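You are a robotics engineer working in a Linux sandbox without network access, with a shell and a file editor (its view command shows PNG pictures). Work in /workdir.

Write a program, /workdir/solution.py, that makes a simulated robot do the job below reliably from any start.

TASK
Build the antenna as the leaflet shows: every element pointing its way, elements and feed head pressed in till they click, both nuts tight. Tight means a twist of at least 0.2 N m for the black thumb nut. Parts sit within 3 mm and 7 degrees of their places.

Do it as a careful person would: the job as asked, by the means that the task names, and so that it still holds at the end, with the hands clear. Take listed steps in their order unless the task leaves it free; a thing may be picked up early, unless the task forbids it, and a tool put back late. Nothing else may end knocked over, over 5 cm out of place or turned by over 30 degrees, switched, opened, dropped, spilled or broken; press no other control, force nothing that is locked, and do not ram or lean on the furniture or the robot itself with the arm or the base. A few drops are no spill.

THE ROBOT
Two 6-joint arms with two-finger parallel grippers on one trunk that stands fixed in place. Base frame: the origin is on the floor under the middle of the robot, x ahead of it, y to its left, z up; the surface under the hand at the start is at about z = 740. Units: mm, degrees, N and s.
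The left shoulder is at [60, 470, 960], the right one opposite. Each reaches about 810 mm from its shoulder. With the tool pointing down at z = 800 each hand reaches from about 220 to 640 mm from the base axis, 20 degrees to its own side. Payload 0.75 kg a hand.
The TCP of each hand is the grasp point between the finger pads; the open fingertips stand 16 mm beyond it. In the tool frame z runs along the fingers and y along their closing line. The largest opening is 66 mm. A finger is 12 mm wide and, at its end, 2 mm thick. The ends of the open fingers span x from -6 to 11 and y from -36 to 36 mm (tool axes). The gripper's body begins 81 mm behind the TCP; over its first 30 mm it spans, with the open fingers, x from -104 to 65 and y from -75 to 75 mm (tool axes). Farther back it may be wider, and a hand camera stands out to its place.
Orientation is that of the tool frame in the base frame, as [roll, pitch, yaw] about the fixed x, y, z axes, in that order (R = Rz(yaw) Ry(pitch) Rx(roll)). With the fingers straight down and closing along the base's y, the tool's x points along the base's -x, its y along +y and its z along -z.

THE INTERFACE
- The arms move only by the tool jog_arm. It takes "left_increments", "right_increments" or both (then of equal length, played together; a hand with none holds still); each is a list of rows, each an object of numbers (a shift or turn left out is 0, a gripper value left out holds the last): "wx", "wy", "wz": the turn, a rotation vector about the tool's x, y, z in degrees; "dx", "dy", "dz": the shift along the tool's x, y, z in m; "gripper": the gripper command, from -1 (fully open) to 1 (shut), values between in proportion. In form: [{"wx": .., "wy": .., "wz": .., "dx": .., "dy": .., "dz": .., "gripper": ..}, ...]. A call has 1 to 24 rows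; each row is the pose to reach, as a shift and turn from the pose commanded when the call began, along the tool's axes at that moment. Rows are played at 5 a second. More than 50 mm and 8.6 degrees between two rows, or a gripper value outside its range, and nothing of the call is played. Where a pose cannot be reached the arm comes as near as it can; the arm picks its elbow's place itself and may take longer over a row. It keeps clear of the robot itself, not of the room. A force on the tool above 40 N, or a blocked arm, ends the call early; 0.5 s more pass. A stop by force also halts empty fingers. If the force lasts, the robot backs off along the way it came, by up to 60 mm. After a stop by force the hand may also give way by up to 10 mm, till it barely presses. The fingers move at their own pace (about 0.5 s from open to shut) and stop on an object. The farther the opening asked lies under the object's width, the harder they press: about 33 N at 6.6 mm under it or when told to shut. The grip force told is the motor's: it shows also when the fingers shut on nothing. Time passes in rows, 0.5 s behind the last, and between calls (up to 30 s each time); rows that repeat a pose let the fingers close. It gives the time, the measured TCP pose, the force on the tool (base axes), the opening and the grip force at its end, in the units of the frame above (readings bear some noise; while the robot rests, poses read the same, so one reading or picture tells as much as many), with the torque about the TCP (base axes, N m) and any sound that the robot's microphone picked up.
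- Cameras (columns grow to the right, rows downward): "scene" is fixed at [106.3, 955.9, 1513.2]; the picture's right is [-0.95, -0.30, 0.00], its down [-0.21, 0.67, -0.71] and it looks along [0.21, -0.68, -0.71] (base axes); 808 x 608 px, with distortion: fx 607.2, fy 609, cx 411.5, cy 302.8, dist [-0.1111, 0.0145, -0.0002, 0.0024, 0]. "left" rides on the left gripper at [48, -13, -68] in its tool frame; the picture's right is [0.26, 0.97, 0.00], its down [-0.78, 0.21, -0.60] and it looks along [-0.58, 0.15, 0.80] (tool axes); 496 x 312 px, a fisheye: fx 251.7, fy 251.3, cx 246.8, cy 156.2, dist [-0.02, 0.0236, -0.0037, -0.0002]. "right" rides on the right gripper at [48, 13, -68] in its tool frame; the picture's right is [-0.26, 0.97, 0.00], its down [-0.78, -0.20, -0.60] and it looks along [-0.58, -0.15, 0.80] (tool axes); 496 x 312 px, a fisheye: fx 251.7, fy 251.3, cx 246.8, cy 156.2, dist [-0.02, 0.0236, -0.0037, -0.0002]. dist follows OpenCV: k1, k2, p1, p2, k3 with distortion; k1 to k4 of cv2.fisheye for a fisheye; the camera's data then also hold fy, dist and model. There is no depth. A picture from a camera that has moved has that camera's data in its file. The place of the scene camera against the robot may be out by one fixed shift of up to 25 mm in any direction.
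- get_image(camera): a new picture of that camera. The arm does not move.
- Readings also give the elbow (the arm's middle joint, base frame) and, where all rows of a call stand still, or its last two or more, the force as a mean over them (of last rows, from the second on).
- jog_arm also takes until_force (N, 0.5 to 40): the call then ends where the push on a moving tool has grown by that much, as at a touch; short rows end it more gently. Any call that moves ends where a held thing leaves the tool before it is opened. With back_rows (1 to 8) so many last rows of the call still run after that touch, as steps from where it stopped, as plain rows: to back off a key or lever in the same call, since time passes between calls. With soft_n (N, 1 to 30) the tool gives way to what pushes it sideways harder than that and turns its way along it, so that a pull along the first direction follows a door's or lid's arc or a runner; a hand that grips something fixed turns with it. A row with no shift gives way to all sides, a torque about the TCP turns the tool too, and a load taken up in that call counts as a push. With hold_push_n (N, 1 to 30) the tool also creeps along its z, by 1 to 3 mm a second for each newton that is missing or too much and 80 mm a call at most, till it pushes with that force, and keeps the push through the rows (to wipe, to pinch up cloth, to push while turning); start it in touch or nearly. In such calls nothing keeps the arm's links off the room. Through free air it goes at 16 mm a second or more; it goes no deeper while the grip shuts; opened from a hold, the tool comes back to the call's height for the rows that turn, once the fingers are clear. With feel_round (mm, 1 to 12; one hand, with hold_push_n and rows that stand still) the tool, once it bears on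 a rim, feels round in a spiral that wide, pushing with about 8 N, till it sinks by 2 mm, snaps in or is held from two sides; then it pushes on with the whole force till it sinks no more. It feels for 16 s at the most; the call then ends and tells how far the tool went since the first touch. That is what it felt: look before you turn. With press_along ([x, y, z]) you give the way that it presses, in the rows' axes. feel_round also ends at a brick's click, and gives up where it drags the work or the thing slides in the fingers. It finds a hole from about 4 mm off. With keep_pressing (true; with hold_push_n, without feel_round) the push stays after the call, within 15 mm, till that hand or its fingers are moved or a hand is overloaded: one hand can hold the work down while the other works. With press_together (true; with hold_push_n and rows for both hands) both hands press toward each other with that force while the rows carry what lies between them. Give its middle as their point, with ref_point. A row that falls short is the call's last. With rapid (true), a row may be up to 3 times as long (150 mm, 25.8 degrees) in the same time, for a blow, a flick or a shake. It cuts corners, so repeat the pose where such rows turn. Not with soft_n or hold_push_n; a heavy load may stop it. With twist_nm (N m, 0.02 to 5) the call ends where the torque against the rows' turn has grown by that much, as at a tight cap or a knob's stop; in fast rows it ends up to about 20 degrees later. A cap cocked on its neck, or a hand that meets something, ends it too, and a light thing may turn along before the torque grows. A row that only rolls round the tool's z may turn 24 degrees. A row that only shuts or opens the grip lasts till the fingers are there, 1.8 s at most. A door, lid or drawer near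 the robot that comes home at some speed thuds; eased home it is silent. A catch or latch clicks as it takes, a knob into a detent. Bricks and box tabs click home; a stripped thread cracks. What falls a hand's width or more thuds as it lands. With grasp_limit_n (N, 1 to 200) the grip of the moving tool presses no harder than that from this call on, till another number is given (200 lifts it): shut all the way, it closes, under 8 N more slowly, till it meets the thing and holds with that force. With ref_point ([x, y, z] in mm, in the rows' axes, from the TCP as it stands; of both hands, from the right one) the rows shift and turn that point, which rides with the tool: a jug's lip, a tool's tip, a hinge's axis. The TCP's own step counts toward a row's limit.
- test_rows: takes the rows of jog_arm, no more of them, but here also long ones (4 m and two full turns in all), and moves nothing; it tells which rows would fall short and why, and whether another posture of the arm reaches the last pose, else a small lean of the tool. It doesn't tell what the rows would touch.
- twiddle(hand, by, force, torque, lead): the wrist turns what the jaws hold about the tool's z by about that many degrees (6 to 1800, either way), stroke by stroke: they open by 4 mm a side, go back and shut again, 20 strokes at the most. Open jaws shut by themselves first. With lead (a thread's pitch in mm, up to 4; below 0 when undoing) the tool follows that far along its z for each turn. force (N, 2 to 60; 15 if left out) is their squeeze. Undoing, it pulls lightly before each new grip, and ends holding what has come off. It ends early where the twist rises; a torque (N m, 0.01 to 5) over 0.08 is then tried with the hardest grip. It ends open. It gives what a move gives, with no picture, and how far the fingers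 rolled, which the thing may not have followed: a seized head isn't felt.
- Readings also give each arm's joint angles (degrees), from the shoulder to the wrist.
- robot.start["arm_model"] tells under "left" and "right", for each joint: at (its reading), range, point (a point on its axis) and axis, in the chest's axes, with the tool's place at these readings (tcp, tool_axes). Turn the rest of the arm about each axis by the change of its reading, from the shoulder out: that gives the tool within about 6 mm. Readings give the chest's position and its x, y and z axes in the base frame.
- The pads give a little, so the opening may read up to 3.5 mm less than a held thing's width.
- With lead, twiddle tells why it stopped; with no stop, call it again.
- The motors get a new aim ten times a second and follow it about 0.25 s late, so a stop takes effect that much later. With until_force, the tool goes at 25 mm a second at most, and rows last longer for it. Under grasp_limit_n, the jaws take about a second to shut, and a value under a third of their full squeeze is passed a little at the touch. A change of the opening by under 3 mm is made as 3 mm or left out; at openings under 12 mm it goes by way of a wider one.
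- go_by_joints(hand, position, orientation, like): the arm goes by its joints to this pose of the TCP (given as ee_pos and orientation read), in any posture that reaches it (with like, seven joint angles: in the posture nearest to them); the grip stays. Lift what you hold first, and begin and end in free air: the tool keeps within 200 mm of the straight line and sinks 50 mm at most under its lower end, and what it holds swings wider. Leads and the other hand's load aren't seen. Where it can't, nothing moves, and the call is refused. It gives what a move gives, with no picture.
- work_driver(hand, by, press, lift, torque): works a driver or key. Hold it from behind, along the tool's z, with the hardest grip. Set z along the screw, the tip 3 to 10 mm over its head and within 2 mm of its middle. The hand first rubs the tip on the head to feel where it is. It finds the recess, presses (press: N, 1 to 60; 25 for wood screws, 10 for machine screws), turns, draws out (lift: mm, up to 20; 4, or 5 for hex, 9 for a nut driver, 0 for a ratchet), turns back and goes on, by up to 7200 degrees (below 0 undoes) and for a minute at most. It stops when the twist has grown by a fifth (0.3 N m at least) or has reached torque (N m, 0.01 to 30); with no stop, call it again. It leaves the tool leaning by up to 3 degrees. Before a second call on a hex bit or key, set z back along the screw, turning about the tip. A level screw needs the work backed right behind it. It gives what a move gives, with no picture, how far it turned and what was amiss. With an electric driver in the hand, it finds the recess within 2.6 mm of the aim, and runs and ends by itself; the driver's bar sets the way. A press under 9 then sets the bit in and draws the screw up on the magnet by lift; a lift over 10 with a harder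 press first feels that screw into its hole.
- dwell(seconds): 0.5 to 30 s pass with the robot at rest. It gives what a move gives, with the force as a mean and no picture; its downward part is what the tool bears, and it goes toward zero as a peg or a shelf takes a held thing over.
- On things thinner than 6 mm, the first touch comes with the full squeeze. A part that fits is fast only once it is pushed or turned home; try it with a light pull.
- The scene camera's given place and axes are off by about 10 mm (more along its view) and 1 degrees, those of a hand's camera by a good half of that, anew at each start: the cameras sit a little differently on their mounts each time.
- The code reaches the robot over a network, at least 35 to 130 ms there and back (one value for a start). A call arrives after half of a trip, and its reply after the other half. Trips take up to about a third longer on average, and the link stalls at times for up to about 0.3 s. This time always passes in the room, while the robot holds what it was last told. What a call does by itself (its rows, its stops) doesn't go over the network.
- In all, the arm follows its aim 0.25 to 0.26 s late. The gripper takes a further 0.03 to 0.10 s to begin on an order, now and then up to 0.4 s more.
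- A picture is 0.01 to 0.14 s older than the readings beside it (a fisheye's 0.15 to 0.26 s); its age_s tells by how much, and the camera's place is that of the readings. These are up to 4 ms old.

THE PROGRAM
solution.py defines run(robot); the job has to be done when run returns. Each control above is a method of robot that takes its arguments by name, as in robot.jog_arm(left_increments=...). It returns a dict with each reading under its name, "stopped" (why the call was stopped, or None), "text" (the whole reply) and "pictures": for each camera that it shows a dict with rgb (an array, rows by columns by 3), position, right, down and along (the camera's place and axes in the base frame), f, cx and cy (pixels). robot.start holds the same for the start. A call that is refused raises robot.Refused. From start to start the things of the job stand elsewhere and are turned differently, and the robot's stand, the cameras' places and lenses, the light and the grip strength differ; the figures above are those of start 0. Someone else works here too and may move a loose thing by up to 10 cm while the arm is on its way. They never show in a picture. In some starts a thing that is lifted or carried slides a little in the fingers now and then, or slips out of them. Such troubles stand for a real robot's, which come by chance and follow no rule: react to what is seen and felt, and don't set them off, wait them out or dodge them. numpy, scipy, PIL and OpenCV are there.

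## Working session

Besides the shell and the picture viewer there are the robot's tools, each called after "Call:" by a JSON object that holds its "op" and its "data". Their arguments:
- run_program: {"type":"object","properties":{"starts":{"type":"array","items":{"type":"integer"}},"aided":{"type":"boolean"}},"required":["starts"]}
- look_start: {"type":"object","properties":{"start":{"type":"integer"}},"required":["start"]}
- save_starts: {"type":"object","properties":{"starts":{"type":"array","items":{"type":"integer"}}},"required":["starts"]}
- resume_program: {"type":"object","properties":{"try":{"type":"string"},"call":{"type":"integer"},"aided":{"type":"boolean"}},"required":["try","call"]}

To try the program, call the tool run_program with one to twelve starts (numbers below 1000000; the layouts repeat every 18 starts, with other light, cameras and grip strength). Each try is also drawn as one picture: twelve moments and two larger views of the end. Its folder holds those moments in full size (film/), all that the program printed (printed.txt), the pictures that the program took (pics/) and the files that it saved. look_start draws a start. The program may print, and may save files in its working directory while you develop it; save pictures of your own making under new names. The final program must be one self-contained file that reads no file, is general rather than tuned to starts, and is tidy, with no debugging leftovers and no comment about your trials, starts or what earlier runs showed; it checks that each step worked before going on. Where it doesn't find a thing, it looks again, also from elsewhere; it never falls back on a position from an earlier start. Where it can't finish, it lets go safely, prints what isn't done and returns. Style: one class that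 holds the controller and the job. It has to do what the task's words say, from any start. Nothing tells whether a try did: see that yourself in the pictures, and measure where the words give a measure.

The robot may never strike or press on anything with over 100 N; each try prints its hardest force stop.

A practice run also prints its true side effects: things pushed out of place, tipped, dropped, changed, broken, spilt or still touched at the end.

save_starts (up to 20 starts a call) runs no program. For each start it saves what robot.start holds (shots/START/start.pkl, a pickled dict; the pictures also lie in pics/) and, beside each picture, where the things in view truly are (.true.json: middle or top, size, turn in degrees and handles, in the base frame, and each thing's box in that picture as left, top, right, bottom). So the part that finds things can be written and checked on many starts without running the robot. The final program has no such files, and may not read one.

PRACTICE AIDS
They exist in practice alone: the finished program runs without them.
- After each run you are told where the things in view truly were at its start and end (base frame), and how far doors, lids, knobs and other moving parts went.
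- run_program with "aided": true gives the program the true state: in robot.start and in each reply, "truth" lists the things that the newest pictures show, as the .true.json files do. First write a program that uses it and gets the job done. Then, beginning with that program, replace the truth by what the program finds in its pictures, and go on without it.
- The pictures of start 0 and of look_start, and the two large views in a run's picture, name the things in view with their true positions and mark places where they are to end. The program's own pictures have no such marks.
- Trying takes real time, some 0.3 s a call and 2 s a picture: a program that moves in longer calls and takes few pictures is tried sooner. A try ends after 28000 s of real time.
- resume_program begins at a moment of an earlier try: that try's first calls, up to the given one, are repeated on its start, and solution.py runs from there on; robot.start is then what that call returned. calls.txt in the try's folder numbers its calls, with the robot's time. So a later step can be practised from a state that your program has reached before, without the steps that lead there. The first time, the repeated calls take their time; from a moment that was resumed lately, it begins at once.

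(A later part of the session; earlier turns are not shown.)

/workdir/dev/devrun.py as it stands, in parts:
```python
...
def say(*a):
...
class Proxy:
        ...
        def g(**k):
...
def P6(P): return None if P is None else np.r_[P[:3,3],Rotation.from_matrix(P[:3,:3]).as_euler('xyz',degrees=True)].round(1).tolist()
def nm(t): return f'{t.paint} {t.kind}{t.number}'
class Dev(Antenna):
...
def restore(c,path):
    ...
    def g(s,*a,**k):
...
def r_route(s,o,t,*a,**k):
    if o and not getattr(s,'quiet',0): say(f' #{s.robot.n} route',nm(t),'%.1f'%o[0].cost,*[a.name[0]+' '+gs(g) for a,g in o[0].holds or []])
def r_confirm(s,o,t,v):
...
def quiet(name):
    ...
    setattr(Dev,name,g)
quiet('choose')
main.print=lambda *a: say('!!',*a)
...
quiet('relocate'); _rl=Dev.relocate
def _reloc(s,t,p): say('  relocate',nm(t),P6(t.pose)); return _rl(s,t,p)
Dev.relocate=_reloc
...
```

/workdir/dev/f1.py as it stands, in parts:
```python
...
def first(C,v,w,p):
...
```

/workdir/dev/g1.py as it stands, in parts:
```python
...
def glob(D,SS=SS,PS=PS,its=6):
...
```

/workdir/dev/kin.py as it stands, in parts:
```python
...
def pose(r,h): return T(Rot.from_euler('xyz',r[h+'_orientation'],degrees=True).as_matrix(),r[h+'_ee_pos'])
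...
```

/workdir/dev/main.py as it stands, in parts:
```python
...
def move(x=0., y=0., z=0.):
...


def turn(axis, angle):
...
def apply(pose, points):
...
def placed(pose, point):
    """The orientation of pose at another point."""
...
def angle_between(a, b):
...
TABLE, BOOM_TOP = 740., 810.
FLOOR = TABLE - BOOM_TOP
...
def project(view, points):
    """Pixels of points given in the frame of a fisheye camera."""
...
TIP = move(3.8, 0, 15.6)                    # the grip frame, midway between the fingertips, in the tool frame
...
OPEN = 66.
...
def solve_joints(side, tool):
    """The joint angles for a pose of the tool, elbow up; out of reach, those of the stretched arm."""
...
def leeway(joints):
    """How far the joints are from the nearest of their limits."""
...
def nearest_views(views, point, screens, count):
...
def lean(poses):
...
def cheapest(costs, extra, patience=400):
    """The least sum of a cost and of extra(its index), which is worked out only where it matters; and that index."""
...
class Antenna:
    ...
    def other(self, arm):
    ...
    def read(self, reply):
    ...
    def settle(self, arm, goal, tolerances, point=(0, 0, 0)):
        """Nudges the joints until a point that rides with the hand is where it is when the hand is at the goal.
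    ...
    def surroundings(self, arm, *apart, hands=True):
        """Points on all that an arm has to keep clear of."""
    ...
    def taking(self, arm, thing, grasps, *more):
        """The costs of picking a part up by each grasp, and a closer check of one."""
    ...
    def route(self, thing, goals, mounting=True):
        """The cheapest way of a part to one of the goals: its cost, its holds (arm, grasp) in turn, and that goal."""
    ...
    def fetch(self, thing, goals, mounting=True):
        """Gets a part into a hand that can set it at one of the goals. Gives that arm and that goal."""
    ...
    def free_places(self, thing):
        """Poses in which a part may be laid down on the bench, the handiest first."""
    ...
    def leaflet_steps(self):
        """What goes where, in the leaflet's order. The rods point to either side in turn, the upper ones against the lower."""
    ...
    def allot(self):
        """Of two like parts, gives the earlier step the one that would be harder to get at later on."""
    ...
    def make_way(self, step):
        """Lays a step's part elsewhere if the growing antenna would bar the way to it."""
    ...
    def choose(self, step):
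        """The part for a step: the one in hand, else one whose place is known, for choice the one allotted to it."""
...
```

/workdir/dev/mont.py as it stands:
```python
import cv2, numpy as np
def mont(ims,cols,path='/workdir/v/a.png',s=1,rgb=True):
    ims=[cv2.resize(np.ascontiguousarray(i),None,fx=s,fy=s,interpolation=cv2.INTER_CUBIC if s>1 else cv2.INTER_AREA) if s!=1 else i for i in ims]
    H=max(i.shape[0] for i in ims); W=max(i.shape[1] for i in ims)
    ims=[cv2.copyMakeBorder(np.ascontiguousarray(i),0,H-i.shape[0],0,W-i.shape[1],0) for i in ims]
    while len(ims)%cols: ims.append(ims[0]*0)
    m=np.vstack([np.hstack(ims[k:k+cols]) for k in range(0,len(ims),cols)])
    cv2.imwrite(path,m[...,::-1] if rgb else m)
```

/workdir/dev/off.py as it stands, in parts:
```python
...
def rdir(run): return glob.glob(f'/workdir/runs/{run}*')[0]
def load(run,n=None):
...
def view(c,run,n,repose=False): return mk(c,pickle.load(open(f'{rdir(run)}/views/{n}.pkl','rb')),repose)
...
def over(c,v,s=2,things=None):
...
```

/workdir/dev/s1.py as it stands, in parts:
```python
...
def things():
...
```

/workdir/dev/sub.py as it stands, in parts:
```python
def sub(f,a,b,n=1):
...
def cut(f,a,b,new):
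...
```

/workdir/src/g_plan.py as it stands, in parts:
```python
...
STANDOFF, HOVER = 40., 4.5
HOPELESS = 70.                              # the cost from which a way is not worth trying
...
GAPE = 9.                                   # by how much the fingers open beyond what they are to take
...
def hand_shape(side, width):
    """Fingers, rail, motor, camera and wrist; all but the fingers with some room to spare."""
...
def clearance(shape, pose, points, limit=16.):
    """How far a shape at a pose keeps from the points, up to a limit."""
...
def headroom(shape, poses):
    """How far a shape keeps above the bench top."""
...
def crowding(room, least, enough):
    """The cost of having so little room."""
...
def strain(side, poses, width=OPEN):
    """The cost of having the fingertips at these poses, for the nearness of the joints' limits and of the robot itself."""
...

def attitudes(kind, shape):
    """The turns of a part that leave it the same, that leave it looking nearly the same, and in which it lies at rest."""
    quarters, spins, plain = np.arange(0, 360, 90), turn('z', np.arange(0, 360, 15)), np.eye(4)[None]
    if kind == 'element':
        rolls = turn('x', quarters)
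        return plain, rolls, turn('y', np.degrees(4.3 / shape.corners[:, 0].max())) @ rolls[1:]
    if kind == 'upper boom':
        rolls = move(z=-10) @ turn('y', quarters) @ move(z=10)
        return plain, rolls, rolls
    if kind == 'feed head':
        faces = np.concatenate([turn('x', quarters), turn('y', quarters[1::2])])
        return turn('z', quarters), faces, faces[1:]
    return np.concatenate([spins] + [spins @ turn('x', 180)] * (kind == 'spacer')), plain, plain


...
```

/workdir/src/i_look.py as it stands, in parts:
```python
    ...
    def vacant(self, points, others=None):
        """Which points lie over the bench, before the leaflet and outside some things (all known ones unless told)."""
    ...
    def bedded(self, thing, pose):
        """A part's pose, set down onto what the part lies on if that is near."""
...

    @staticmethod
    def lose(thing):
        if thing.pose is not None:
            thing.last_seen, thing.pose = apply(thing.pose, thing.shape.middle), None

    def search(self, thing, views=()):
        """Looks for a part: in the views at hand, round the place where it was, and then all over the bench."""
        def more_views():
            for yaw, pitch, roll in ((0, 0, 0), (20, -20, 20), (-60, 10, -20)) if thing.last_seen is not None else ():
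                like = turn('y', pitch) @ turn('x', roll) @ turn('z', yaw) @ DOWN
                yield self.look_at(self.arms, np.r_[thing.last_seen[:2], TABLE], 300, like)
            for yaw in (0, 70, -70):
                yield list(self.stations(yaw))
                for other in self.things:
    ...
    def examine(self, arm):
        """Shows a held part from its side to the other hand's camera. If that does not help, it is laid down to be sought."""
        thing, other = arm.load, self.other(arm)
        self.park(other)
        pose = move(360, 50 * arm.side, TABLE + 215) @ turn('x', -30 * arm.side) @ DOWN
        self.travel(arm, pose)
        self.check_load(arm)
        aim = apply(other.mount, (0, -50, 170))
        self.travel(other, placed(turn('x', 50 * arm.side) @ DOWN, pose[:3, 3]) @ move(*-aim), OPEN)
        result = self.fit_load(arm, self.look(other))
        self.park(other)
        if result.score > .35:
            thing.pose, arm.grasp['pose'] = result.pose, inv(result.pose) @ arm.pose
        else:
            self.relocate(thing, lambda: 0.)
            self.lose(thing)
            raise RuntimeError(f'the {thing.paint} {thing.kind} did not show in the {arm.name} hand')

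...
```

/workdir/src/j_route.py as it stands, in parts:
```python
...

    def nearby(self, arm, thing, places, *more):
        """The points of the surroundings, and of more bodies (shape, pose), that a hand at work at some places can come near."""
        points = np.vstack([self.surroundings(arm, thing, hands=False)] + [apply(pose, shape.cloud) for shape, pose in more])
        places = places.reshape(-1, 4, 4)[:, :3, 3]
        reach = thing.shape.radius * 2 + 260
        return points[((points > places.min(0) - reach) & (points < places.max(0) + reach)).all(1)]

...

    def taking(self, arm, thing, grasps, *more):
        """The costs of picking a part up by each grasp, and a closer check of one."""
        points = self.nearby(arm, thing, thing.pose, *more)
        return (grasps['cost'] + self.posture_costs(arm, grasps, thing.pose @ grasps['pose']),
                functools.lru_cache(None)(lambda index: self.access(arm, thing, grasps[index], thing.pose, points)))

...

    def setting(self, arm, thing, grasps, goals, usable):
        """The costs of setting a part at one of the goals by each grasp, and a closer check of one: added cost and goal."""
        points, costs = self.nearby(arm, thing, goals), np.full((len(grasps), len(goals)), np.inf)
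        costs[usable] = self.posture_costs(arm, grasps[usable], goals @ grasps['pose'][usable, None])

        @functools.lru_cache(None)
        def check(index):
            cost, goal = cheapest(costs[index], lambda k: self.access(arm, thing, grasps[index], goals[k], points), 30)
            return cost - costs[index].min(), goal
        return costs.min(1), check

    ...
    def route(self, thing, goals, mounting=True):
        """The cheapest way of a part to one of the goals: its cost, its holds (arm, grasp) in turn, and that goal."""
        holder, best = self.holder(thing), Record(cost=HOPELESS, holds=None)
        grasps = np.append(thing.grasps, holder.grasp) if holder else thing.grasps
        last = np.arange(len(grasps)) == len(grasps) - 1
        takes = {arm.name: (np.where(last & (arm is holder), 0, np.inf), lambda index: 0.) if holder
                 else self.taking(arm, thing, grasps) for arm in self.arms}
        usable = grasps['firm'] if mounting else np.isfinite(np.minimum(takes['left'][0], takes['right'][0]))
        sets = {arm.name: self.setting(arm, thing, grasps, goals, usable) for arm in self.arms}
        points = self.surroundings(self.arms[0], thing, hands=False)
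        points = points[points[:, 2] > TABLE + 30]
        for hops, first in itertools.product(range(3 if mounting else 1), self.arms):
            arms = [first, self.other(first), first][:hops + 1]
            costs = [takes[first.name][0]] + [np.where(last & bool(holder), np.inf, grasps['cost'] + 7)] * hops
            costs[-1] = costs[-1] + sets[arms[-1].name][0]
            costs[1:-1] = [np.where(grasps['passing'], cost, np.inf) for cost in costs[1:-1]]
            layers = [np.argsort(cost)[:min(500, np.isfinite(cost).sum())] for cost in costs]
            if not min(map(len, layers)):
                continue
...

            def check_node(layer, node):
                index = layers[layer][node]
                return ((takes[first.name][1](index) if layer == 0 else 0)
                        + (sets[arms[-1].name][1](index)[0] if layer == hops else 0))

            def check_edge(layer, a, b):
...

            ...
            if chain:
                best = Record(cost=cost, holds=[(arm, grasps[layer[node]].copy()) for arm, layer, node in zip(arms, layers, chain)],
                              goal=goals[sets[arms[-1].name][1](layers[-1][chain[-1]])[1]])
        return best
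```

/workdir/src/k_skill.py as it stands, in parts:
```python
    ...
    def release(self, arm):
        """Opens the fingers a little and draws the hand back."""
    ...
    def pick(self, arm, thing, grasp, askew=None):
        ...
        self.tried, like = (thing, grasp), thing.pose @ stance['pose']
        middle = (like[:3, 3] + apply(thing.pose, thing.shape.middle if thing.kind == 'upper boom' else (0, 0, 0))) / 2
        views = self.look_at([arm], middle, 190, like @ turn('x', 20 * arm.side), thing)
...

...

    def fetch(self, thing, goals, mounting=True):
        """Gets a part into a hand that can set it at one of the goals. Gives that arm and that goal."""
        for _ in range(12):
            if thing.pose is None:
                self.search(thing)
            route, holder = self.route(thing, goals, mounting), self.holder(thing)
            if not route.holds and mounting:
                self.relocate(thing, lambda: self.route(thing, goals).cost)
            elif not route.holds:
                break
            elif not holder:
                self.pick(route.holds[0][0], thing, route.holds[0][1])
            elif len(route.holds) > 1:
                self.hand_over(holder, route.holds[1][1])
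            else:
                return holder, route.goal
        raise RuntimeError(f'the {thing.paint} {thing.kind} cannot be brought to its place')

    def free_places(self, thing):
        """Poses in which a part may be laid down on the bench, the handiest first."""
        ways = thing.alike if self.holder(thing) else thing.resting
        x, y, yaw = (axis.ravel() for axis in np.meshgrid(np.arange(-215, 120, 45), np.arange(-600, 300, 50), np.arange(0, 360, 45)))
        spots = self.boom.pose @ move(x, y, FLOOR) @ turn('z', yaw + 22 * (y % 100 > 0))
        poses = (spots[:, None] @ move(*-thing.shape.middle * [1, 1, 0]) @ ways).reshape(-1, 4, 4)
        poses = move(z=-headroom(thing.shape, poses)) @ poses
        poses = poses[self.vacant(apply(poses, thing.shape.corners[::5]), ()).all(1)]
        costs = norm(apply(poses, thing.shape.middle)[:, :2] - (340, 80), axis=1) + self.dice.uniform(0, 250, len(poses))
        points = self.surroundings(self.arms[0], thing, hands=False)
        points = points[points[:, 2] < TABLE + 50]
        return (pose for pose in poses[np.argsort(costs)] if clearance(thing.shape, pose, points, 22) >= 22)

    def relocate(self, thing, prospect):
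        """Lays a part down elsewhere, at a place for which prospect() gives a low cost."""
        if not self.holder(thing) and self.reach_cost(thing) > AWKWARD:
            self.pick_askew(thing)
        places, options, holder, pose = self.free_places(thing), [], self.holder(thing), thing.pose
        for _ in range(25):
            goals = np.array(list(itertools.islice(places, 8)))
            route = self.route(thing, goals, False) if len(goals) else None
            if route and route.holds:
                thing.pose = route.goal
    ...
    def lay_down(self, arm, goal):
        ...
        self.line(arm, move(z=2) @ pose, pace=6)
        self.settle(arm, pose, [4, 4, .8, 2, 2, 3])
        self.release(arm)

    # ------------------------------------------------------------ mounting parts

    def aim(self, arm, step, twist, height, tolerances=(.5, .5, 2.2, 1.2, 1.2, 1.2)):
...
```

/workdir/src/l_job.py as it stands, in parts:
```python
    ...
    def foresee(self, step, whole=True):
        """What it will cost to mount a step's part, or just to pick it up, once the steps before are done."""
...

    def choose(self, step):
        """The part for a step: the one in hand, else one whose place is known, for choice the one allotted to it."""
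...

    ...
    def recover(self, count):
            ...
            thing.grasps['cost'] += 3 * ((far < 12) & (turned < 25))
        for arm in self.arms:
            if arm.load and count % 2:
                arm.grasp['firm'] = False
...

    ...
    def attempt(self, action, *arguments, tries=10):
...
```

```bash
cd /workdir/dev; grep -n "def pick_askew\|def make_way\|def foresee\|def allot\|AWKWARD\|def reach_cost" main.py; wc -l main.py; python3 -c "import main"; ls /workdir/runs/028_start4 /workdir/runs/028_start4/ck
```

```text
758:AWKWARD = 22.                               # the cost from which a part is better picked up askew
1458:    def reach_cost(self, thing):
1601:    def pick_askew(self, thing):
1663:        if not self.holder(thing) and self.reach_cost(thing) > AWKWARD:
1848:    def foresee(self, step, whole=True):
1860:    def allot(self):
1871:    def make_way(self, step):
1876:        if self.holder(thing) or self.foresee(step, False) > min(self.reach_cost(thing) + 2.5, AWKWARD):
1960 main.py
/workdir/runs/028_start4:
calls.txt
ck
film
film.png
notes.txt
pics
printed.txt
solution.py
views

/workdir/runs/028_start4/ck:
190.pkl
```

```bash
cd /workdir/dev; cat > dry.py <<'EOF'
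from off import *
def first_ck(run): return min(int(os.path.basename(p)[:-4]) for p in glob.glob(rdir(run)+'/ck/*.pkl'))
class Dry(Antenna):
    def pick(s,arm,t,g,askew=None):
        arm.load,arm.grasp=t,g; s.log.append(f'p{arm.name[0]}'+('*' if askew is not None else '')+'%.0f'%lean(t.pose@g['pose'])); t.pose=move(z=40)@t.pose
    def hand_over(s,giver,g):
        k=s.other(giver); k.load,k.grasp,giver.load=giver.load,g,None; s.log.append('h')
    def lay_down(s,arm,goal):
        arm.load.pose=goal; arm.load=None; s.log.append('L%s'%goal[:2,3].round().astype(int).tolist())
    def search(s,t,v=()): raise RuntimeError('missing')
def dry(run,upto=None):
    c=restore(Dry.__new__(Dry),f'{rdir(run)}/ck/{first_ck(run)}.pkl'); c.steps=c.leaflet_steps(); out=[]; t0=time.time(); c.allot(); t1=time.time()
    for step in c.steps:
        c.log=[]; P=step.part.pose
        try: c.make_way(step)
        except RuntimeError as e: c.log.append('!!'+str(e))
        if c.log: out.append('<%d %s %s %s>'%(step.number,nm(step.part),P if P is None else P[:3,3].round().astype(int).tolist(),' '.join(c.log)))
    t2=time.time()
    for i,step in enumerate(c.steps):
        t=c.choose(step); G=step.base.pose@step.place; c.log=[]
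        if i==upto: return c,step,t,G
        if t.pose is not None:
            r=c.route(t,G@t.same); P=t.pose
            if not r.holds:
                try: c.fetch(t,G@t.same)
                except RuntimeError as e: c.log.append('!!'+str(e))
                for a in c.arms: a.load=None
            out.append('%.0f/%d'%(r.cost,len(r.holds or []))+(' [%d %s %s %s]'%(i,nm(t),P[:3,3].round().astype(int).tolist(),' '.join(c.log)) if r.cost>45 else ''))
        t.pose=G; t.loose=False
    print(run,'%.0f+%.0f+%.0fs'%(t1-t0,t2-t1,time.time()-t2),' '.join(out),flush=True)
if __name__=='__main__':
    for r in sys.argv[1:]: dry(r)
EOF
export OMP_NUM_THREADS=1 OPENBLAS_NUM_THREADS=1
(timeout 560 python3 dry.py 028_start0 028_start1 028_start2 028_start3 028_start4 > /tmp/d1.txt 2>&1 &) ; timeout 560 python3 dry.py 028_start6 028_start8 028_start5 028_start7 > /tmp/d2.txt 2>&1; cat /tmp/d1.txt /tmp/d2.txt
```

```text
028_start0 10+9+5s <4 blue element10 [564, 292, 750] pl4 L[313, 385]> <16 purple element13 [596, 47, 750] !!the purple element cannot be got at> 24/3 22/3 29/3 11/2 22/3 25/3 1/1 1/1 0/1 11/1 5/1 12/2 17/2 28/3 22/3 13/2 28/2 8/1
028_start1 12+9+6s <6 brass spacer14 [584, 425, 750] pl0 L[320, 217]> <7 white spacer15 [567, 347, 750] !!the white spacer cannot be got at> <9 black nut17 [435, 90, 748] pl15 L[320, 17]> <17 white feed head19 [523, 255, 751] pl15 L[321, -33]> 24/3 24/3 22/3 21/3 31/3 25/3 0/1 38/3 5/1 0/1 14/1 27/3 22/3 18/2 17/2 12/2 27/3 11/2
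028_start2 7+6+5s <8 many upper boom16 [600, 187, 767] !!the many upper boom cannot be got at> <17 white feed head19 [360, 334, 751] pl0 L[325, 112]> 27/3 2/1 31/3 11/2 27/3 26/3 0/1 2/1 29/3 4/1 5/1 10/2 5/1 28/3 21/3 15/2 30/2 9/1
028_start3 12+17+6s <6 brass spacer14 [328, 231, 750] pl0 L[372, 167]> <13 yellow element6 [589, 7, 750] pl44 L[460, 598]> <17 white feed head19 [420, 311, 773] pl45 L[328, -84]> 25/3 20/3 22/3 22/3 15/2 17/2 1/1 3/1 20/2 3/1 5/1 14/2 12/2 22/3 13/2 22/3 11/1 14/2
028_start4 11+1+6s <13 yellow element7 None !!missing> 26/3 25/3 22/3 26/3 14/2 24/3 14/1 4/1 4/1 0/1 5/1 11/2 13/2 21/3 23/3 14/2 10/1
028_start6 14+24+12s <4 blue element10 [498, 131, 751] pl*24 L[384, -34]> <5 purple element12 [606, 54, 750] !!the purple element cannot be got at> <8 many upper boom16 [226, 398, 768] pl*5 !!the many upper boom cannot be got at> <12 orange element5 [556, 241, 750] pl31 !!the orange element cannot be brought to its place> <14 green element8 [354, 269, 750] pl3 L[324, 127]> <17 white feed head19 [538, 283, 751] pl*0 L[324, 266]> 70/0 [0 red element2 [552, -66, 771] !!the red element cannot be got at] 22/3 23/3 18/2 11/2 70/0 [5 purple element12 [606, 54, 750] !!the purple element cannot be got at] 1/1 3/1 1/1 11/1 6/1 22/3 23/3 10/2 24/3 22/3 25/3 16/1
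028_start8 8+25+12s <2 yellow element6 [423, 280, 750] pl32 L[398, -181]> <3 green element9 [584, 118, 750] pl19 L[397, 299]> <5 purple element12 [628, 225, 750] pl20 L[625, 294]> <7 white spacer15 [452, 74, 750] pl0 L[427, 363]> <15 blue element10 [536, -6, 759] !!the blue element cannot be got at> 70/0 [0 red element3 [522, -127, 771] !!the red element cannot be got at] 20/2 11/2 22/3 23/3 29/3 0/1 5/1 0/1 6/1 15/1 22/3 12/2 12/2 22/3 70/0 [15 blue element10 [536, -6, 759] !!the blue element cannot be got at] 29/2 16/1
028_start5 13+13+4s <2 yellow element6 [603, 377, 750] pl3 L[356, 230]> <4 blue element10 [332, 181, 751] pl5 L[291, 164]> <13 yellow element7 [492, -23, 751] pr19 L[189, -68]> <17 white feed head19 [523, 201, 751] pl0 L[323, 114]> 25/3 17/2 25/3 22/3 21/3 24/3 0/1 1/1 5/1 19/1 5/1 14/2 21/3 12/2 12/2 10/2 22/2 9/1
028_start7 13+7+7s <12 orange element4 [573, 68, 750] pl23 L[300, 565]> 17/2 21/3 11/2 22/3 15/2 19/2 3/1 6/1 5/1 1/1 0/1 1/1 22/3 1/1 14/1 15/2 19/2 27/3
```

```bash
cd /workdir/dev; cat > dry2.py <<'EOF'
from dry import *
def takes(c,t):
    o=[]
    for a in c.arms:
        costs,chk=c.taking(a,t,t.grasps); n=np.isfinite(costs).sum(); cost,i=cheapest(costs,chk,5000)
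        ok=sum(np.isfinite(chk(j)) for j in np.nonzero(np.isfinite(costs))[0][:600])
        o.append('%s n%d ok%d min %.0f best %.0f'%(a.name[0],n,ok,costs.min(),cost)+(' lean %.0f %s'%(lean(t.pose@t.grasps['pose'][i]),gs(t.grasps[i])) if i is not None else ''))
    return '\n      '.join(o)
if __name__=='__main__':
  for r,n in [(0,13),(1,15),(2,16),(6,12),(6,16),(6,2),(8,10),(8,3)]:
    run=f'028_start{r}'; c=restore(Dry.__new__(Dry),f'{rdir(run)}/ck/{first_ck(run)}.pkl'); t=c.things[n]
    P=list(c.free_places(t)); print(r,nm(t),P6(t.pose),'boom',P6(c.boom.pose),'free',len(P),'\n     ',takes(c,t),flush=True)
EOF
export OMP_NUM_THREADS=1 OPENBLAS_NUM_THREADS=1; python3 dry2.py
```

```text
0 purple element13 [595.7, 47.5, 750.1, -90.0, -1.4, -92.1] boom [450.4, 364.8, 810.0, 0.0, 0.0, 0.2] free 186 
      l n17 ok7 min 13 best 14 lean 43 w8 p[31.1, 0.2, 0.1] z[0.5, 0.75, 0.43] y[0.0, -0.5, 0.9]
      r n6 ok1 min 13 best 18 lean 40 w8 p[53.9, 0.2, 0.1] z[-0.5, 0.75, 0.43] y[0.0, 0.5, -0.9]
1 white spacer15 [567.2, 346.8, 749.9, 90.0, -0.0, 19.1] boom [443.6, 467.6, 810.0, 0.0, 0.0, 0.2] free 240 
      l n50 ok45 min 3 best 3 lean 0 w20 p[-0.0, -4.0, -0.0] z[-0.0, -1.0, -0.0] y[-1.0, 0.0, 0.0]
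      r n0 ok0 min inf best inf
2 many upper boom16 [599.6, 186.6, 767.1, -0.4, 0.1, -93.0] boom [451.3, 361.5, 810.0, 0.0, 0.0, -0.3] free 4 
      l n275 ok119 min 0 best 2 lean 15 w20 p[0.0, -173.2, -12.9] z[0.0, 0.26, -0.97] y[1.0, 0.0, 0.0]
      r n0 ok0 min inf best inf
6 purple element12 [605.7, 53.9, 750.0, -90.0, 4.9, -113.3] boom [448.5, 366.6, 810.0, 0.0, 0.0, 0.2] free 285 
      l n0 ok0 min inf best inf
      r n0 ok0 min inf best inf
6 many upper boom16 [225.8, 398.3, 767.9, -0.1, -5.0, 4.1] boom [448.5, 366.6, 810.0, 0.0, 0.0, 0.2] free 40 
      l n0 ok0 min inf best inf
      r n1 ok1 min 29 best 29 lean 30 w20 p[0.0, -331.0, -15.2] z[0.0, 0.5, -0.87] y[-1.0, 0.0, 0.0]
6 red element2 [552.1, -66.3, 771.4, 0.0, 3.6, -0.0] boom [448.5, 366.6, 810.0, 0.0, 0.0, 0.2] free 80 
      l n0 ok0 min inf best inf
      r n244 ok149 min 5 best 6 lean 26 w18 p[0.0, 0.0, 0.0] z[0.5, 0.0, -0.87] y[0.0, -1.0, 0.0]
8 blue element10 [536.0, -5.9, 758.9, -90.0, 11.6, 60.1] boom [507.2, 312.5, 810.0, 0.0, 0.0, -0.2] free 204 
      l n89 ok0 min 7 best inf
      r n41 ok0 min 10 best inf
8 red element3 [521.5, -126.6, 771.0, 0.0, 3.4, -0.1] boom [507.2, 312.5, 810.0, 0.0, 0.0, -0.2] free 63 
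      l n0 ok0 min inf best inf
      r n654 ok330 min 1 best 2 lean 12 w18 p[0.8, 0.0, -2.9] z[0.26, 0.0, -0.97] y[0.0, -1.0, 0.0]
```

Call:
{"op": "look_start", "data": {"start": 6}}

```text
t: 0.0
left_ee_pos: [347.2, 233.6, 1050.5]
left_orientation: [179.6, -0.5, 179.9]
left_contact_force: [-0.3, -0.3, 0.8]
left_moment: [0.03, 0.02, 0.0]
left_gripper_width: 66.0
left_finger_force: 0.1
left_joint angles: [39.5, 2.8, 0.0, 88.4, 0.0, 89.5, 39.3]
left_elbow: [117.0, 423.1, 1257.0]
right_ee_pos: [351.8, -42.3, 1003.9]
right_orientation: [-179.4, -0.4, -179.8]
right_contact_force: [-0.4, 0.1, -0.7]
right_moment: [0.02, 0.02, 0.0]
right_gripper_width: 66.0
right_finger_force: 0.1
right_joint angles: [55.7, 35.4, 0.0, 48.2, 0.0, 97.2, 55.5]
right_elbow: [185.0, -286.1, 1169.9]
chest position: [-0.0, 0.2, 960.1]
chest axes: [[1.0, 0.0, 0.0], [0.0, 1.0, 0.0], [0.0, 0.0, 1.0]]
pictures: runs/029_start6/pics/000_scene.png, runs/029_start6/pics/000_right.png, runs/029_start6/pics/000_left.png
```

View /workdir/runs/029_start6/pics/000_scene.png

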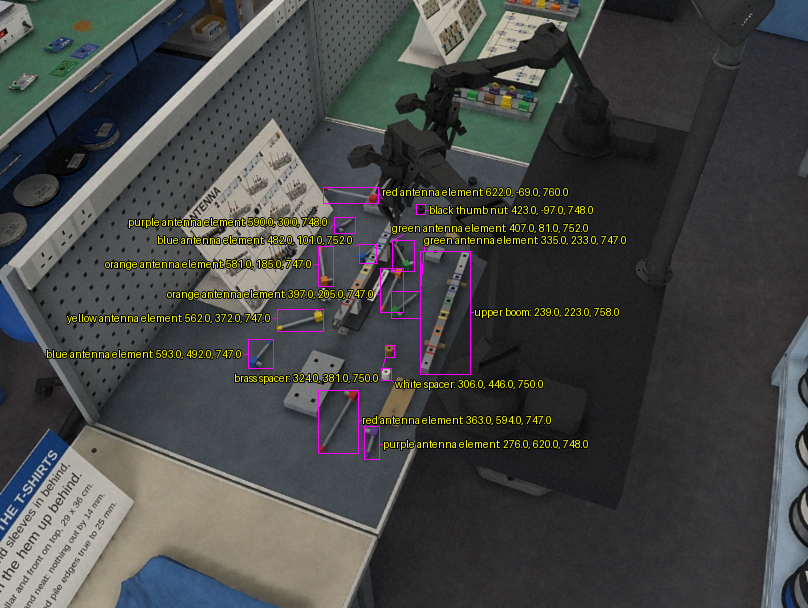

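```bash
cd /workdir; python3 - <<'EOF'
import json,glob
for s in (6,8,2):
    f=glob.glob(f'shots/{s}/pics/*scene*.true.json') or glob.glob(f'shots/{s}/*scene*.true.json')
    d=json.load(open(f[0])); print(s,list(d.keys())[:5])
    L=d.get('things',d)
    for t in (L if isinstance(L,list) else L.values()):
        print('  ',{k:v for k,v in t.items() if k not in('box','handles')} if isinstance(t,dict) else t)
    break
EOF
```

```text
6 ['time_s', 'things']
   {'name': 'upper boom', 'centre': [239.0, 223.0, 758.0], 'size': [380.0, 20.0, 20.0], 'yaw': -86.0, 'tilt': 0, 'foot_top_z': [748.0, 768.0]}
   {'name': 'red antenna element', 'centre': [363.0, 594.0, 747.0], 'size': [18.0, 159.0, 29.0], 'yaw': 86.0, 'tilt': 90, 'foot_top_z': [736.0, 759.0]}
   {'name': 'red antenna element', 'centre': [622.0, -69.0, 760.0], 'size': [18.0, 159.0, 29.0], 'yaw': -90.0, 'tilt': 4, 'foot_top_z': [740.0, 779.0]}
   {'name': 'orange antenna element', 'centre': [397.0, 205.0, 747.0], 'size': [18.0, 134.0, 29.0], 'yaw': 92.0, 'tilt': 90, 'foot_top_z': [736.0, 759.0]}
   {'name': 'orange antenna element', 'centre': [581.0, 185.0, 747.0], 'size': [18.0, 134.0, 29.0], 'yaw': -59.0, 'tilt': 90, 'foot_top_z': [736.0, 759.0]}
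   {'name': 'yellow antenna element', 'centre': [562.0, 372.0, 747.0], 'size': [18.0, 113.0, 29.0], 'yaw': 40.0, 'tilt': 90, 'foot_top_z': [736.0, 759.0]}
   {'name': 'yellow antenna element', 'centre': [341.0, -144.0, 751.0], 'size': [18.0, 113.0, 29.0], 'yaw': -78.0, 'tilt': 90, 'foot_top_z': [740.0, 762.0]}
   {'name': 'green antenna element', 'centre': [335.0, 233.0, 747.0], 'size': [18.0, 96.0, 29.0], 'yaw': -111.0, 'tilt': 90, 'foot_top_z': [736.0, 759.0]}
   {'name': 'green antenna element', 'centre': [407.0, 81.0, 752.0], 'size': [18.0, 96.0, 29.0], 'yaw': 133.0, 'tilt': 90, 'foot_top_z': [740.0, 763.0]}
   {'name': 'blue antenna element', 'centre': [593.0, 492.0, 747.0], 'size': [18.0, 81.0, 29.0], 'yaw': -95.0, 'tilt': 90, 'foot_top_z': [736.0, 759.0]}
   {'name': 'blue antenna element', 'centre': [482.0, 101.0, 752.0], 'size': [18.0, 81.0, 29.0], 'yaw': 0.0, 'tilt': 97, 'foot_top_z': [740.0, 765.0]}
   {'name': 'purple antenna element', 'centre': [276.0, 620.0, 748.0], 'size': [18.0, 69.0, 29.0], 'yaw': 97.0, 'tilt': 90, 'foot_top_z': [736.0, 759.0]}
   {'name': 'purple antenna element', 'centre': [590.0, 30.0, 748.0], 'size': [18.0, 69.0, 29.0], 'yaw': -113.0, 'tilt': 90, 'foot_top_z': [736.0, 759.0]}
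   {'name': 'brass spacer', 'centre': [324.0, 381.0, 750.0], 'size': [20.0, 19.0, 20.0], 'yaw': 89.0, 'tilt': 0, 'foot_top_z': [740.0, 760.0]}
   {'name': 'white spacer', 'centre': [306.0, 446.0, 750.0], 'size': [20.0, 19.0, 20.0], 'yaw': 37.0, 'tilt': 0, 'foot_top_z': [740.0, 760.0]}
   {'name': 'black thumb nut', 'centre': [423.0, -97.0, 748.0], 'size': [26.0, 25.0, 17.0], 'yaw': -23.0, 'tilt': 0, 'foot_top_z': [740.0, 757.0]}
```

```bash
cd /workdir/dev; cat > /tmp/ed2.py <<'EOF'
from sub import *
sub('g_plan.py',"AWKWARD = 22.                               # the cost from which a part is better picked up askew\n","")
sub('g_plan.py','''def attitudes(kind''','''def stances(thing, grasps):
    """For each grasp, the ways in which the open hand may stand: square to the part, or askew, so that the pads turn it."""
    yaws = {'element': (0, -20, 20, -40, 40, -60, 60), 'feed head': (0, -20, 20)}.get(thing.kind, (0,))
    yaw, pitch = np.array([(yaw, 0) for yaw in yaws] + [(0, 10)] * (thing.kind == 'upper boom')).T
    ways, square = np.repeat(grasps[:, None], len(yaw), 1), thing.pose @ grasps['pose'][:, None]
    ways['pose'] = inv(thing.pose) @ placed(turn('y', pitch) @ turn('z', yaw) @ square, square[..., :3, 3])
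    ways['width'] += (10 * np.tan(np.radians(abs(yaw))) + pitch / 4) * (1 + abs(yaw) / 60)
    ways['width'] = np.minimum(ways['width'], OPEN - GAPE)
    ways['cost'] += 7 * (abs(yaw) + pitch > 0) + abs(yaw) / 8
    return ways


def attitudes(kind''')
sub('g_plan.py',"""    return np.concatenate([spins] + [spins @ turn('x', 180)] * (kind == 'spacer')), plain, plain""",
"""    same = np.concatenate([spins] + [spins @ turn('x', 180)] * (kind == 'spacer'))
    return same, plain, np.concatenate([same[::len(spins)], turn('x', 90) @ spins[::2]])""")
cut('j_route.py','''    @staticmethod
    def posture_costs''','''    @staticmethod
    def access''','''    @staticmethod
    def posture_costs(arm, widths, poses):
        """What speaks against having the hand, opened for these widths, at these poses; the things around aside."""
        costs = lean(poses) / 20
        for width in np.unique(widths):
            some, opening = np.broadcast_to(widths == width, costs.shape), round(width + GAPE)
            costs[some] += crowding(headroom(hand_shape(arm.side, opening), poses[some]), .5, 3)
            for back, up, weight in ((0, 0, 1), (STANDOFF, 0, .3), (0, STANDOFF, .3)):
                some = some & np.isfinite(costs)
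                costs[some] += weight * strain(arm.side, move(z=up) @ poses[some] @ move(z=-back), opening)
        return costs

''')
cut('j_route.py','    def taking(','    def setting(','''    def taking(self, arm, thing, grasps):
        """The costs of picking a part up by each grasp, and a closer check of one: added cost and the open hand's stance."""
        points, ways = self.nearby(arm, thing, thing.pose), stances(thing, grasps)
        costs = ways['cost'] + self.posture_costs(arm, ways['width'], thing.pose @ ways['pose'])

        @functools.lru_cache(None)
        def check(index):
            cost, way = cheapest(costs[index], lambda k: self.access(arm, thing, ways[index, k], thing.pose, points))
            return cost - costs[index].min(), ways[index, way]
        return costs.min(1), check

    def reach_cost(self, thing):
        """The cost of the easiest way to pick a part up."""
        takes = [self.taking(arm, thing, thing.grasps) for arm in self.arms]
        return min(cheapest(costs, lambda index: check(index)[0])[0] for costs, check in takes)

''')
sub('j_route.py','''    def nearby(self, arm, thing, places, *more):
        """The points of the surroundings, and of more bodies (shape, pose), that a hand at work at some places can come near."""
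        points = np.vstack([self.surroundings(arm, thing, hands=False)] + [apply(pose, shape.cloud) for shape, pose in more])
        places = places.reshape(-1, 4, 4)[:, :3, 3]
''','''    def nearby(self, arm, thing, places):
        """The points of the surroundings that a hand can come near when it is at work on a part at some places."""
        points, places = self.surroundings(arm, thing, hands=False), places.reshape(-1, 4, 4)[:, :3, 3]
''')
sub('j_route.py',"self.posture_costs(arm, grasps[usable], goals","self.posture_costs(arm, grasps['width'][usable, None], goals")
sub('j_route.py',"lambda index: 0.) if holder","lambda index: (0., None)) if holder")
sub('j_route.py',"range(3 if mounting else 1), self.arms):\n            arms = [first, self.other(first), first][:hops + 1]",
 "range(4 if mounting else 1), self.arms):\n            arms = ([first, self.other(first)] * 2)[:hops + 1]")
sub('j_route.py',"takes[first.name][1](index) if layer == 0","takes[first.name][1](index)[0] if layer == 0")
sub('j_route.py',"""                              goal=goals[""","""                              stance=takes[first.name][1](layers[0][chain[0]])[1],
                              goal=goals[""")
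sub('j_route.py',"its cost, its holds (arm, grasp) in turn, and that goal.","its cost, its holds (arm, grasp) in turn,\n        the open hand's stance for the first of them, and that goal.")
cut('k_skill.py','    def pick(','        middle = (like','''    def pick(self, arm, thing, grasp, stance):
        """Picks a part up, unless it turns out to lie otherwise than was thought."""
        self.tried, like = (thing, grasp), thing.pose @ stance['pose']
''')
cut('k_skill.py','    def pick_askew','    def hand_over','')
cut('k_skill.py','    def fetch(','    def lay_down','''    def fetch(self, thing, goals, mounting=True):
        """Gets a part into a hand that can set it at one of the goals. Gives that arm and that goal."""
        self.empty_hands(thing)
        for _ in range(12):
            if thing.pose is None:
                self.search(thing)
            route, holder = self.route(thing, goals, mounting), self.holder(thing)
            if not route.holds:
                if not (mounting and self.relocate(thing, lambda: self.route(thing, goals).cost)):
                    break
            elif not holder:
                self.pick(route.holds[0][0], thing, route.holds[0][1], route.stance)
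            elif len(route.holds) > 1:
                self.hand_over(holder, route.holds[1][1])
            else:
                return holder, route.goal
        raise RuntimeError(f'the {thing.paint} {thing.kind} cannot be brought to its place')

    def free_places(self, thing):
        """Poses in which a part may be let go just over the bench; first those that are handy and need little tilting."""
        ways = np.concatenate([thing.resting, thing.alike[:1]]) if self.holder(thing) else thing.resting
        x, y, yaw = (axis.ravel() for axis in np.meshgrid(np.arange(-215, 120, 45), np.arange(-600, 300, 50), np.arange(0, 360, 45)))
        spots = self.boom.pose @ move(x, y, FLOOR) @ turn('z', yaw + 22 * (y % 100 > 0))
        poses = (spots[:, None] @ move(*-thing.shape.middle * [1, 1, 0]) @ ways).reshape(-1, 4, 4)
        poses = move(z=2.5 - headroom(thing.shape, poses)) @ poses
        poses = poses[self.vacant(apply(poses, thing.shape.corners[::5]), ()).all(1)]
        costs = (norm(apply(poses, thing.shape.middle)[:, :2] - (340, 80), axis=1) + self.dice.uniform(0, 250, len(poses))
                 + 4 * angle_between(poses[:, 2, :3], thing.pose[2, :3]) * (self.holder(thing) is None))
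        points = self.surroundings(self.arms[0], thing, hands=False)
        points = points[points[:, 2] < TABLE + 50]
        return (pose for pose in poses[np.argsort(costs)] if clearance(thing.shape, pose, points, 20) >= 20)

    def relocate(self, thing, prospect=float, bound=HOPELESS):
        """Lays a part down elsewhere, if there is a place for which prospect() gives a cost under a bound."""
        places, options, holder, pose = self.free_places(thing), [], self.holder(thing), thing.pose
        for _ in range(40):
            goals = np.array(list(itertools.islice(places, 8)))
            if len(options) > 3 or not len(goals):
                break
            route = self.route(thing, goals, False)
            if route.holds:
                thing.pose = move(z=-headroom(thing.shape, route.goal)) @ route.goal
                if holder:
                    holder.load = None
                cost = prospect()
                options += [(route.cost + cost, route.goal)] * bool(cost < bound)
                thing.pose = pose
                if holder:
                    holder.load = thing
        if options:
            self.lay_down(*self.fetch(thing, min(options, key=lambda option: option[0])[1][None], False))
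        return bool(options)

    def empty_hands(self, apart=None):
        for arm in self.arms:
            if arm.load and arm.load is not apart and not self.relocate(arm.load):
                raise RuntimeError(f'the {arm.name} hand finds no place to lay its part down')

''')
sub('k_skill.py','''        self.settle(arm, pose, [4, 4, .8, 2, 2, 3])
        self.release(arm)
''','''        self.settle(arm, pose, [4, 4, .8, 2, 2, 3])
        thing = arm.load
        self.release(arm)
        thing.pose = self.bedded(thing, thing.pose)
''')
sub('i_look.py',"""            self.relocate(thing, lambda: 0.)
            self.lose(thing)
""","""            self.empty_hands()
            self.lose(thing)
""")
cut('l_job.py','''        for arm in self.arms:
            if arm.load and not self.attempt(self.relocate''','''        for arm in self.arms:
            self.attempt(self.park''','''        self.attempt(self.empty_hands, tries=3)
''')
cut('l_job.py','''        if self.holder(thing) or self.foresee''','''    def choose''','''        if self.holder(thing) or self.foresee(step, False) > self.reach_cost(thing) + 2.5:
            self.relocate(thing, lambda: self.foresee(step), HOPELESS if self.holder(thing) else self.foresee(step) - 2)

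''')
EOF
PYTHONPATH=. python3 /tmp/ed2.py; python3 build.py
python3 - <<'EOF'
s=open('dry.py').read()
s=s.replace("def pick(s,arm,t,g,askew=None):","def pick(s,arm,t,g,stance):").replace("askew is not None","stance['width']>g['width']")
s=s.replace("arm.load.pose=goal;","arm.load.pose=s.bedded(arm.load,goal);")
s=s.replace("out.append('%.0f/%d'%(r.cost,len(r.holds or []))","out.append('%.0f/%d'%(r.cost,len(r.holds or []))+('*' if r.holds and r.stance['width']>r.holds[0][1]['width'] else '')")
s=s.replace("if c.log: out.append","if not c.log and P is not None and c.foresee(step,False)>c.reach_cost(step.part)+2.5: c.log=['stay']\n        if c.log: out.append")
open('dry.py','w').write(s)
s=open('devrun.py').read()
s=s.replace("def _reloc(s,t,p): say('  relocate',nm(t),P6(t.pose)); return _rl(s,t,p)","def _reloc(s,t,*p):\n    say('  relocate',nm(t),P6(t.pose)); r=_rl(s,t,*p); say('  relocated',r,P6(t.pose)); return r")
s=s.replace("quiet('choose')","quiet('foresee')")
s=s.replace("for a,g in o[0].holds or []])","for a,g in o[0].holds or []],'ASKEW' if o[0].holds and o[0].stance is not None and o[0].stance['width']>o[0].holds[0][1]['width'] else '')")
open('devrun.py','w').write(s)
EOF
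export OMP_NUM_THREADS=1 OPENBLAS_NUM_THREADS=1
(timeout 560 python3 dry.py 028_start0 028_start1 028_start2 028_start3 028_start4 > /tmp/d1.txt 2>&1 &) ; timeout 560 python3 dry.py 028_start6 028_start8 028_start5 028_start7 > /tmp/d2.txt 2>&1; cat /tmp/d1.txt /tmp/d2.txt
```

```text
028_start0 18+24+7s <4 blue element10 [564, 292, 750] pl4 L[579, 603]> <16 purple element13 [596, 47, 750] pl43 L[345, -17]> 24/3 22/3 29/3 11/2 21/3 25/3 1/1 1/1 0/1 11/1 5/1 12/2 17/2 28/3 22/3 13/2 13/2 8/1
028_start1 17+25+6s <6 brass spacer14 [584, 425, 750] pl0 L[320, 17]> <7 white spacer15 [567, 347, 750] pl0 L[365, 217]> <9 black nut17 [435, 90, 748] pl15 L[319, 267]> <17 white feed head19 [523, 255, 751] pl15 L[321, -33]> 24/3 24/3 22/3 21/3 31/3 25/3 0/1 8/1 5/1 0/1 14/1 27/3 22/3 18/2 17/2 13/2 27/3 11/2
028_start2 15+18+7s <8 many upper boom16 [600, 187, 767] stay> <17 white feed head19 [360, 334, 751] pl0 L[325, 112]> 27/3 2/1 31/3 21/3 27/3 26/3 0/1 2/1 29/3 4/1 5/1 10/2 5/1 28/3 11/2 15/2 30/2 9/1
028_start3 13+26+5s <6 brass spacer14 [328, 231, 750] pl0 L[372, 167]> <13 yellow element6 [589, 7, 750] pl44 L[495, 533]> <17 white feed head19 [420, 311, 773] pl45 L[328, -84]> 25/3 21/3 22/3 22/3 15/2 17/2 1/1 3/1 20/2 3/1 5/1 14/2 12/2 22/3 13/2 22/3 11/1 7/1
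028_start4 13+4+6s <13 yellow element7 None !!missing> 26/3 25/3 22/3 26/3 14/2 24/3 14/1 4/1 4/1 0/1 5/1 11/2 13/2 21/3 22/3 14/2 10/1
028_start6 34+42+18s <4 blue element10 [498, 131, 751] pl*24 L[384, -34]> <12 orange element5 [556, 241, 750] pl13 L[369, 308]> <14 green element8 [354, 269, 750] pl3 L[548, 506]> <17 white feed head19 [538, 283, 751] pl0 L[324, 116]> 24/3 22/3 23/3 18/2 14/2 70/0 [5 purple element12 [606, 54, 750] !!the purple element cannot be brought to its place] 1/1 3/1 10/1* 11/1 6/1 33/4 24/3 10/2 22/3 22/3 25/3 11/1
028_start8 21+45+39s <2 yellow element6 [423, 280, 750] stay> <3 green element9 [584, 118, 750] pl19 L[410, 340]> <5 purple element12 [628, 225, 750] pl20 L[633, 412]> <7 white spacer15 [452, 74, 750] pl0 L[562, 362]> <9 black nut18 [644, -74, 749] pr45 L[380, -137]> 25/3 20/2 23/3 22/3 70/0 [4 blue element10 [536, -6, 759] !!the blue element cannot be brought to its place] 25/3 0/1 5/1 0/1 12/1 5/1 30/4 12/2 12/2 22/3 23/3 29/2 16/1
028_start5 18+57+4s <2 yellow element6 [603, 377, 750] pl3 L[278, 196]> <4 blue element10 [332, 181, 751] pl5 L[355, -36]> <13 yellow element7 [492, -23, 751] pr24 L[235, -204]> <17 white feed head19 [523, 201, 751] pl0 L[323, 114]> 25/3 17/2 21/3 22/3 12/2 24/3 0/1 1/1 5/1 19/1 5/1 14/2 21/3 11/2 12/2 10/2 22/2 11/1
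028_start7 19+14+8s <12 orange element4 [573, 68, 750] pl23 L[255, 466]> 17/2 21/3 12/2 22/3 15/2 19/2 3/1 6/1 5/1 1/1 0/1 1/1 23/3 1/1 14/1 15/2 19/2 26/2*
```

```bash
cd /workdir/dev; cat > dry2.py <<'EOF'
from dry import *
def why(c,t):
    W=stances(t,t.grasps)
    for a in c.arms:
        P=t.pose@W['pose']; cost=c.posture_costs(a,W['width'],P); pts=c.nearby(a,t,t.pose); idx=np.argwhere(np.isfinite(cost))
        lw=leeway(solve_joints(a.side,P@inv(TIP)))
        print(a.name,'reach',(lw>2).sum(0),'finite',np.isfinite(cost).sum(0)); cnt={}
        for i,k in idx[:3000]:
            g=W[i,k]
            if clearance(hand_shape(a.side, round(g['width'] + 5)), g['pose'], t.shape.cloud, 2)<.8: key='self'
            else:
                hand=hand_shape(a.side, round(g['width'] + GAPE)); key='ok'
                for o in c.things:
                    if o is not t and o.pose is not None and min(clearance(hand,t.pose@g['pose']@move(z=-b),apply(o.pose,o.shape.cloud),7) for b in (0,10,24,40))<1: key=nm(o); break
            cnt[key]=cnt.get(key,0)+1
        print('   ',cnt)
if __name__=='__main__':
  for r,n in [(6,12),(8,10)]:
    run=f'028_start{r}'; c=restore(Dry.__new__(Dry),f'{rdir(run)}/ck/{first_ck(run)}.pkl'); t=c.things[n]
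    print(r,nm(t),P6(t.pose),P6(apply(t.pose,(t.shape.corners[:,0].max(),0,0))[:,None]*0+np.eye(4)[:3] if 0 else t.pose@move(t.shape.corners[:,0].max()))); why(c,t)
    print([(nm(o),P6(o.pose)) for o in c.things if o is not t and o.pose is not None and norm(o.pose[:2,3]-t.pose[:2,3])<130])
EOF
export OMP_NUM_THREADS=1 OPENBLAS_NUM_THREADS=1; python3 dry2.py; python3 - <<'EOF'
import json,glob
f=glob.glob(f'/workdir/shots/8/pics/*scene*.true.json'); d=json.load(open(f[0]))
for t in d['things']:
    if 'blue' in t['name']: print(t)
EOF
cd /workdir/dev; cat > /tmp/vv.py <<'EOF'
from off import *
run=sys.argv[1]; p=np.array(eval(sys.argv[2])); c=load(run); V=[view(c,run,n,True) for n in range(1,len(glob.glob(rdir(run)+'/views/*'))+1)]
V=nearest_views(V,p,[],4); print([v.n for v in V]); ims=[]
for v in V:
    im=over(c,v,3); x,y=(project(v,apply(inv(v.pose),p))*3).astype(int); im=np.pad(im,((250,250),(250,250),(0,0))); ims.append(im[y:y+500,x:x+500])
cv2.imwrite('/workdir/v/a.png',np.vstack([np.hstack(ims[:2]),np.hstack(ims[2:])])[...,::-1] if 0 else np.vstack([np.hstack(ims[:2]),np.hstack(ims[2:])]))
EOF
cp /tmp/vv.py vv.py; python3 vv.py 028_start8 "(545,10,755)"; cat dbg.py | head -40
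```

```text
6 purple element12 [605.7, 53.9, 750.0, -90.0, 4.9, -113.3] [582.0, -1.0, 744.9, -90.0, 4.9, -113.3]
left reach [ 99 102 143 125  94 135 100] finite [ 0  0  0  0  4  0 21]
    {'self': 25}
right reach [ 6  3 12  6  5  4  1] finite [0 0 0 2 0 0 0]
    {'many lower boom1': 2}
[]
8 blue element10 [536.0, -5.9, 758.9, -90.0, 11.6, 60.1] [571.2, 55.2, 744.4, -90.0, 11.6, 60.1]
left reach [377 398 365 346 367 223 337] finite [89 83 85 42 71 20 78]
    {'self': 131, 'many lower boom1': 337}
right reach [ 65  41 106  90 124 104 112] finite [41 27 30 24 24  3  0]
    {'self': 143, 'many lower boom1': 6}
[('red element3', [521.5, -126.6, 771.0, 0.0, 3.4, -0.1]), ('white spacer15', [452.0, 73.5, 749.7, -0.0, -0.0, 0.4]), ('black nut18', [644.1, -74.3, 748.8, -0.0, -0.0, 0.3])]
{'name': 'blue antenna element', 'centre': [407.0, 436.0, 747.0], 'size': [18.0, 81.0, 29.0], 'yaw': 57.0, 'tilt': 90, 'foot_top_z': [736.0, 759.0], 'box': [349, 405, 393, 439]}
{'name': 'blue antenna element', 'centre': [551.0, 19.0, 752.0], 'size': [18.0, 81.0, 29.0], 'yaw': 44.0, 'tilt': 87, 'foot_top_z': [734.0, 770.0], 'box': [381, 227, 412, 253]}
[25, 15, 11, 5]
import sys,pickle; sys.path.insert(0,'/workdir/dev')
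from main import *
from mont import mont
np.set_printoptions(precision=2,suppress=True,linewidth=200)
def rpose(r,h):
    P=move(*r[h+'_ee_pos']); P[:3,:3]=Rotation.from_euler('xyz',r[h+'_orientation'],degrees=True).as_matrix(); return P
def cpose(p):
    U,_,V=np.linalg.svd(np.array([p['right'],p['down'],p['along']]).T); P=move(*p['position']); P[:3,:3]=U@V; return P
def mkview(p,pose=None):
    im=p['rgb'].astype('f4'); g=1/np.median(im[:70].reshape(-1,3),0)
    return Record(image=im,gain=g,dist=np.array(p['dist']),focal=np.array([p['f'],p['fy']]),centre=np.array([p['cx'],p['cy']]),pose=cpose(p) if pose is None else pose,mask=np.full(im.shape[:2],1e9))
def canvas(v,s=3,gamma=.8): return cv2.resize((255*(np.asarray(v.image)/255.)**gamma).astype('u1'),None,fx=s,fy=s,interpolation=cv2.INTER_CUBIC)
def draw(im,v,shape,P,screens=(),col=(255,0,255),pitch=2):
    s=im.shape[1]/v.image.shape[1]; f=edge_points(v,shape,P,screens,pitch)
    for u,c in zip(f.pixels,f.crease): cv2.circle(im,tuple(((u+.5)*s-.5).round().astype(int).tolist()),1 if s>2.5 else 0,(0,255,255) if c else col,-1)
    return f
def wire(im,v,shape,P,col=(255,0,255)):
    s=im.shape[1]/v.image.shape[1]; L=inv(v.pose)@P
    for e in shape.edges:
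        q=apply(L,np.linspace(e[:3],e[3:6],12)); q=q[q[:,2]>2]
        if len(q)>1: cv2.polylines(im,[((project(v,q)+.5)*s-.5).round().astype('i4')],False,col,1)
def crop(im,v,pt,r):
    s=im.shape[1]/v.image.shape[1]; u=((project(v,apply(inv(v.pose),[pt]))[0]+.5)*s).tolist()
    return cv2.getRectSubPix(im,(int(2*r),int(2*r)),(round(u[0])-.5,round(u[1])-.5))
def shots(run,tag=None,cam=None):
    return [e for e in pickle.load(open(f'/workdir/runs/{run}/log.pkl','rb')) if e['kind']=='shot' and tag in(None,e['tag']) and cam in(None,e['cam'])]
def srun(k): return ('007' if k<9 else '008')+f'_start{k}'
def start(k): return pickle.load(open(f'/workdir/shots/{k}/start.pkl','rb'))
```

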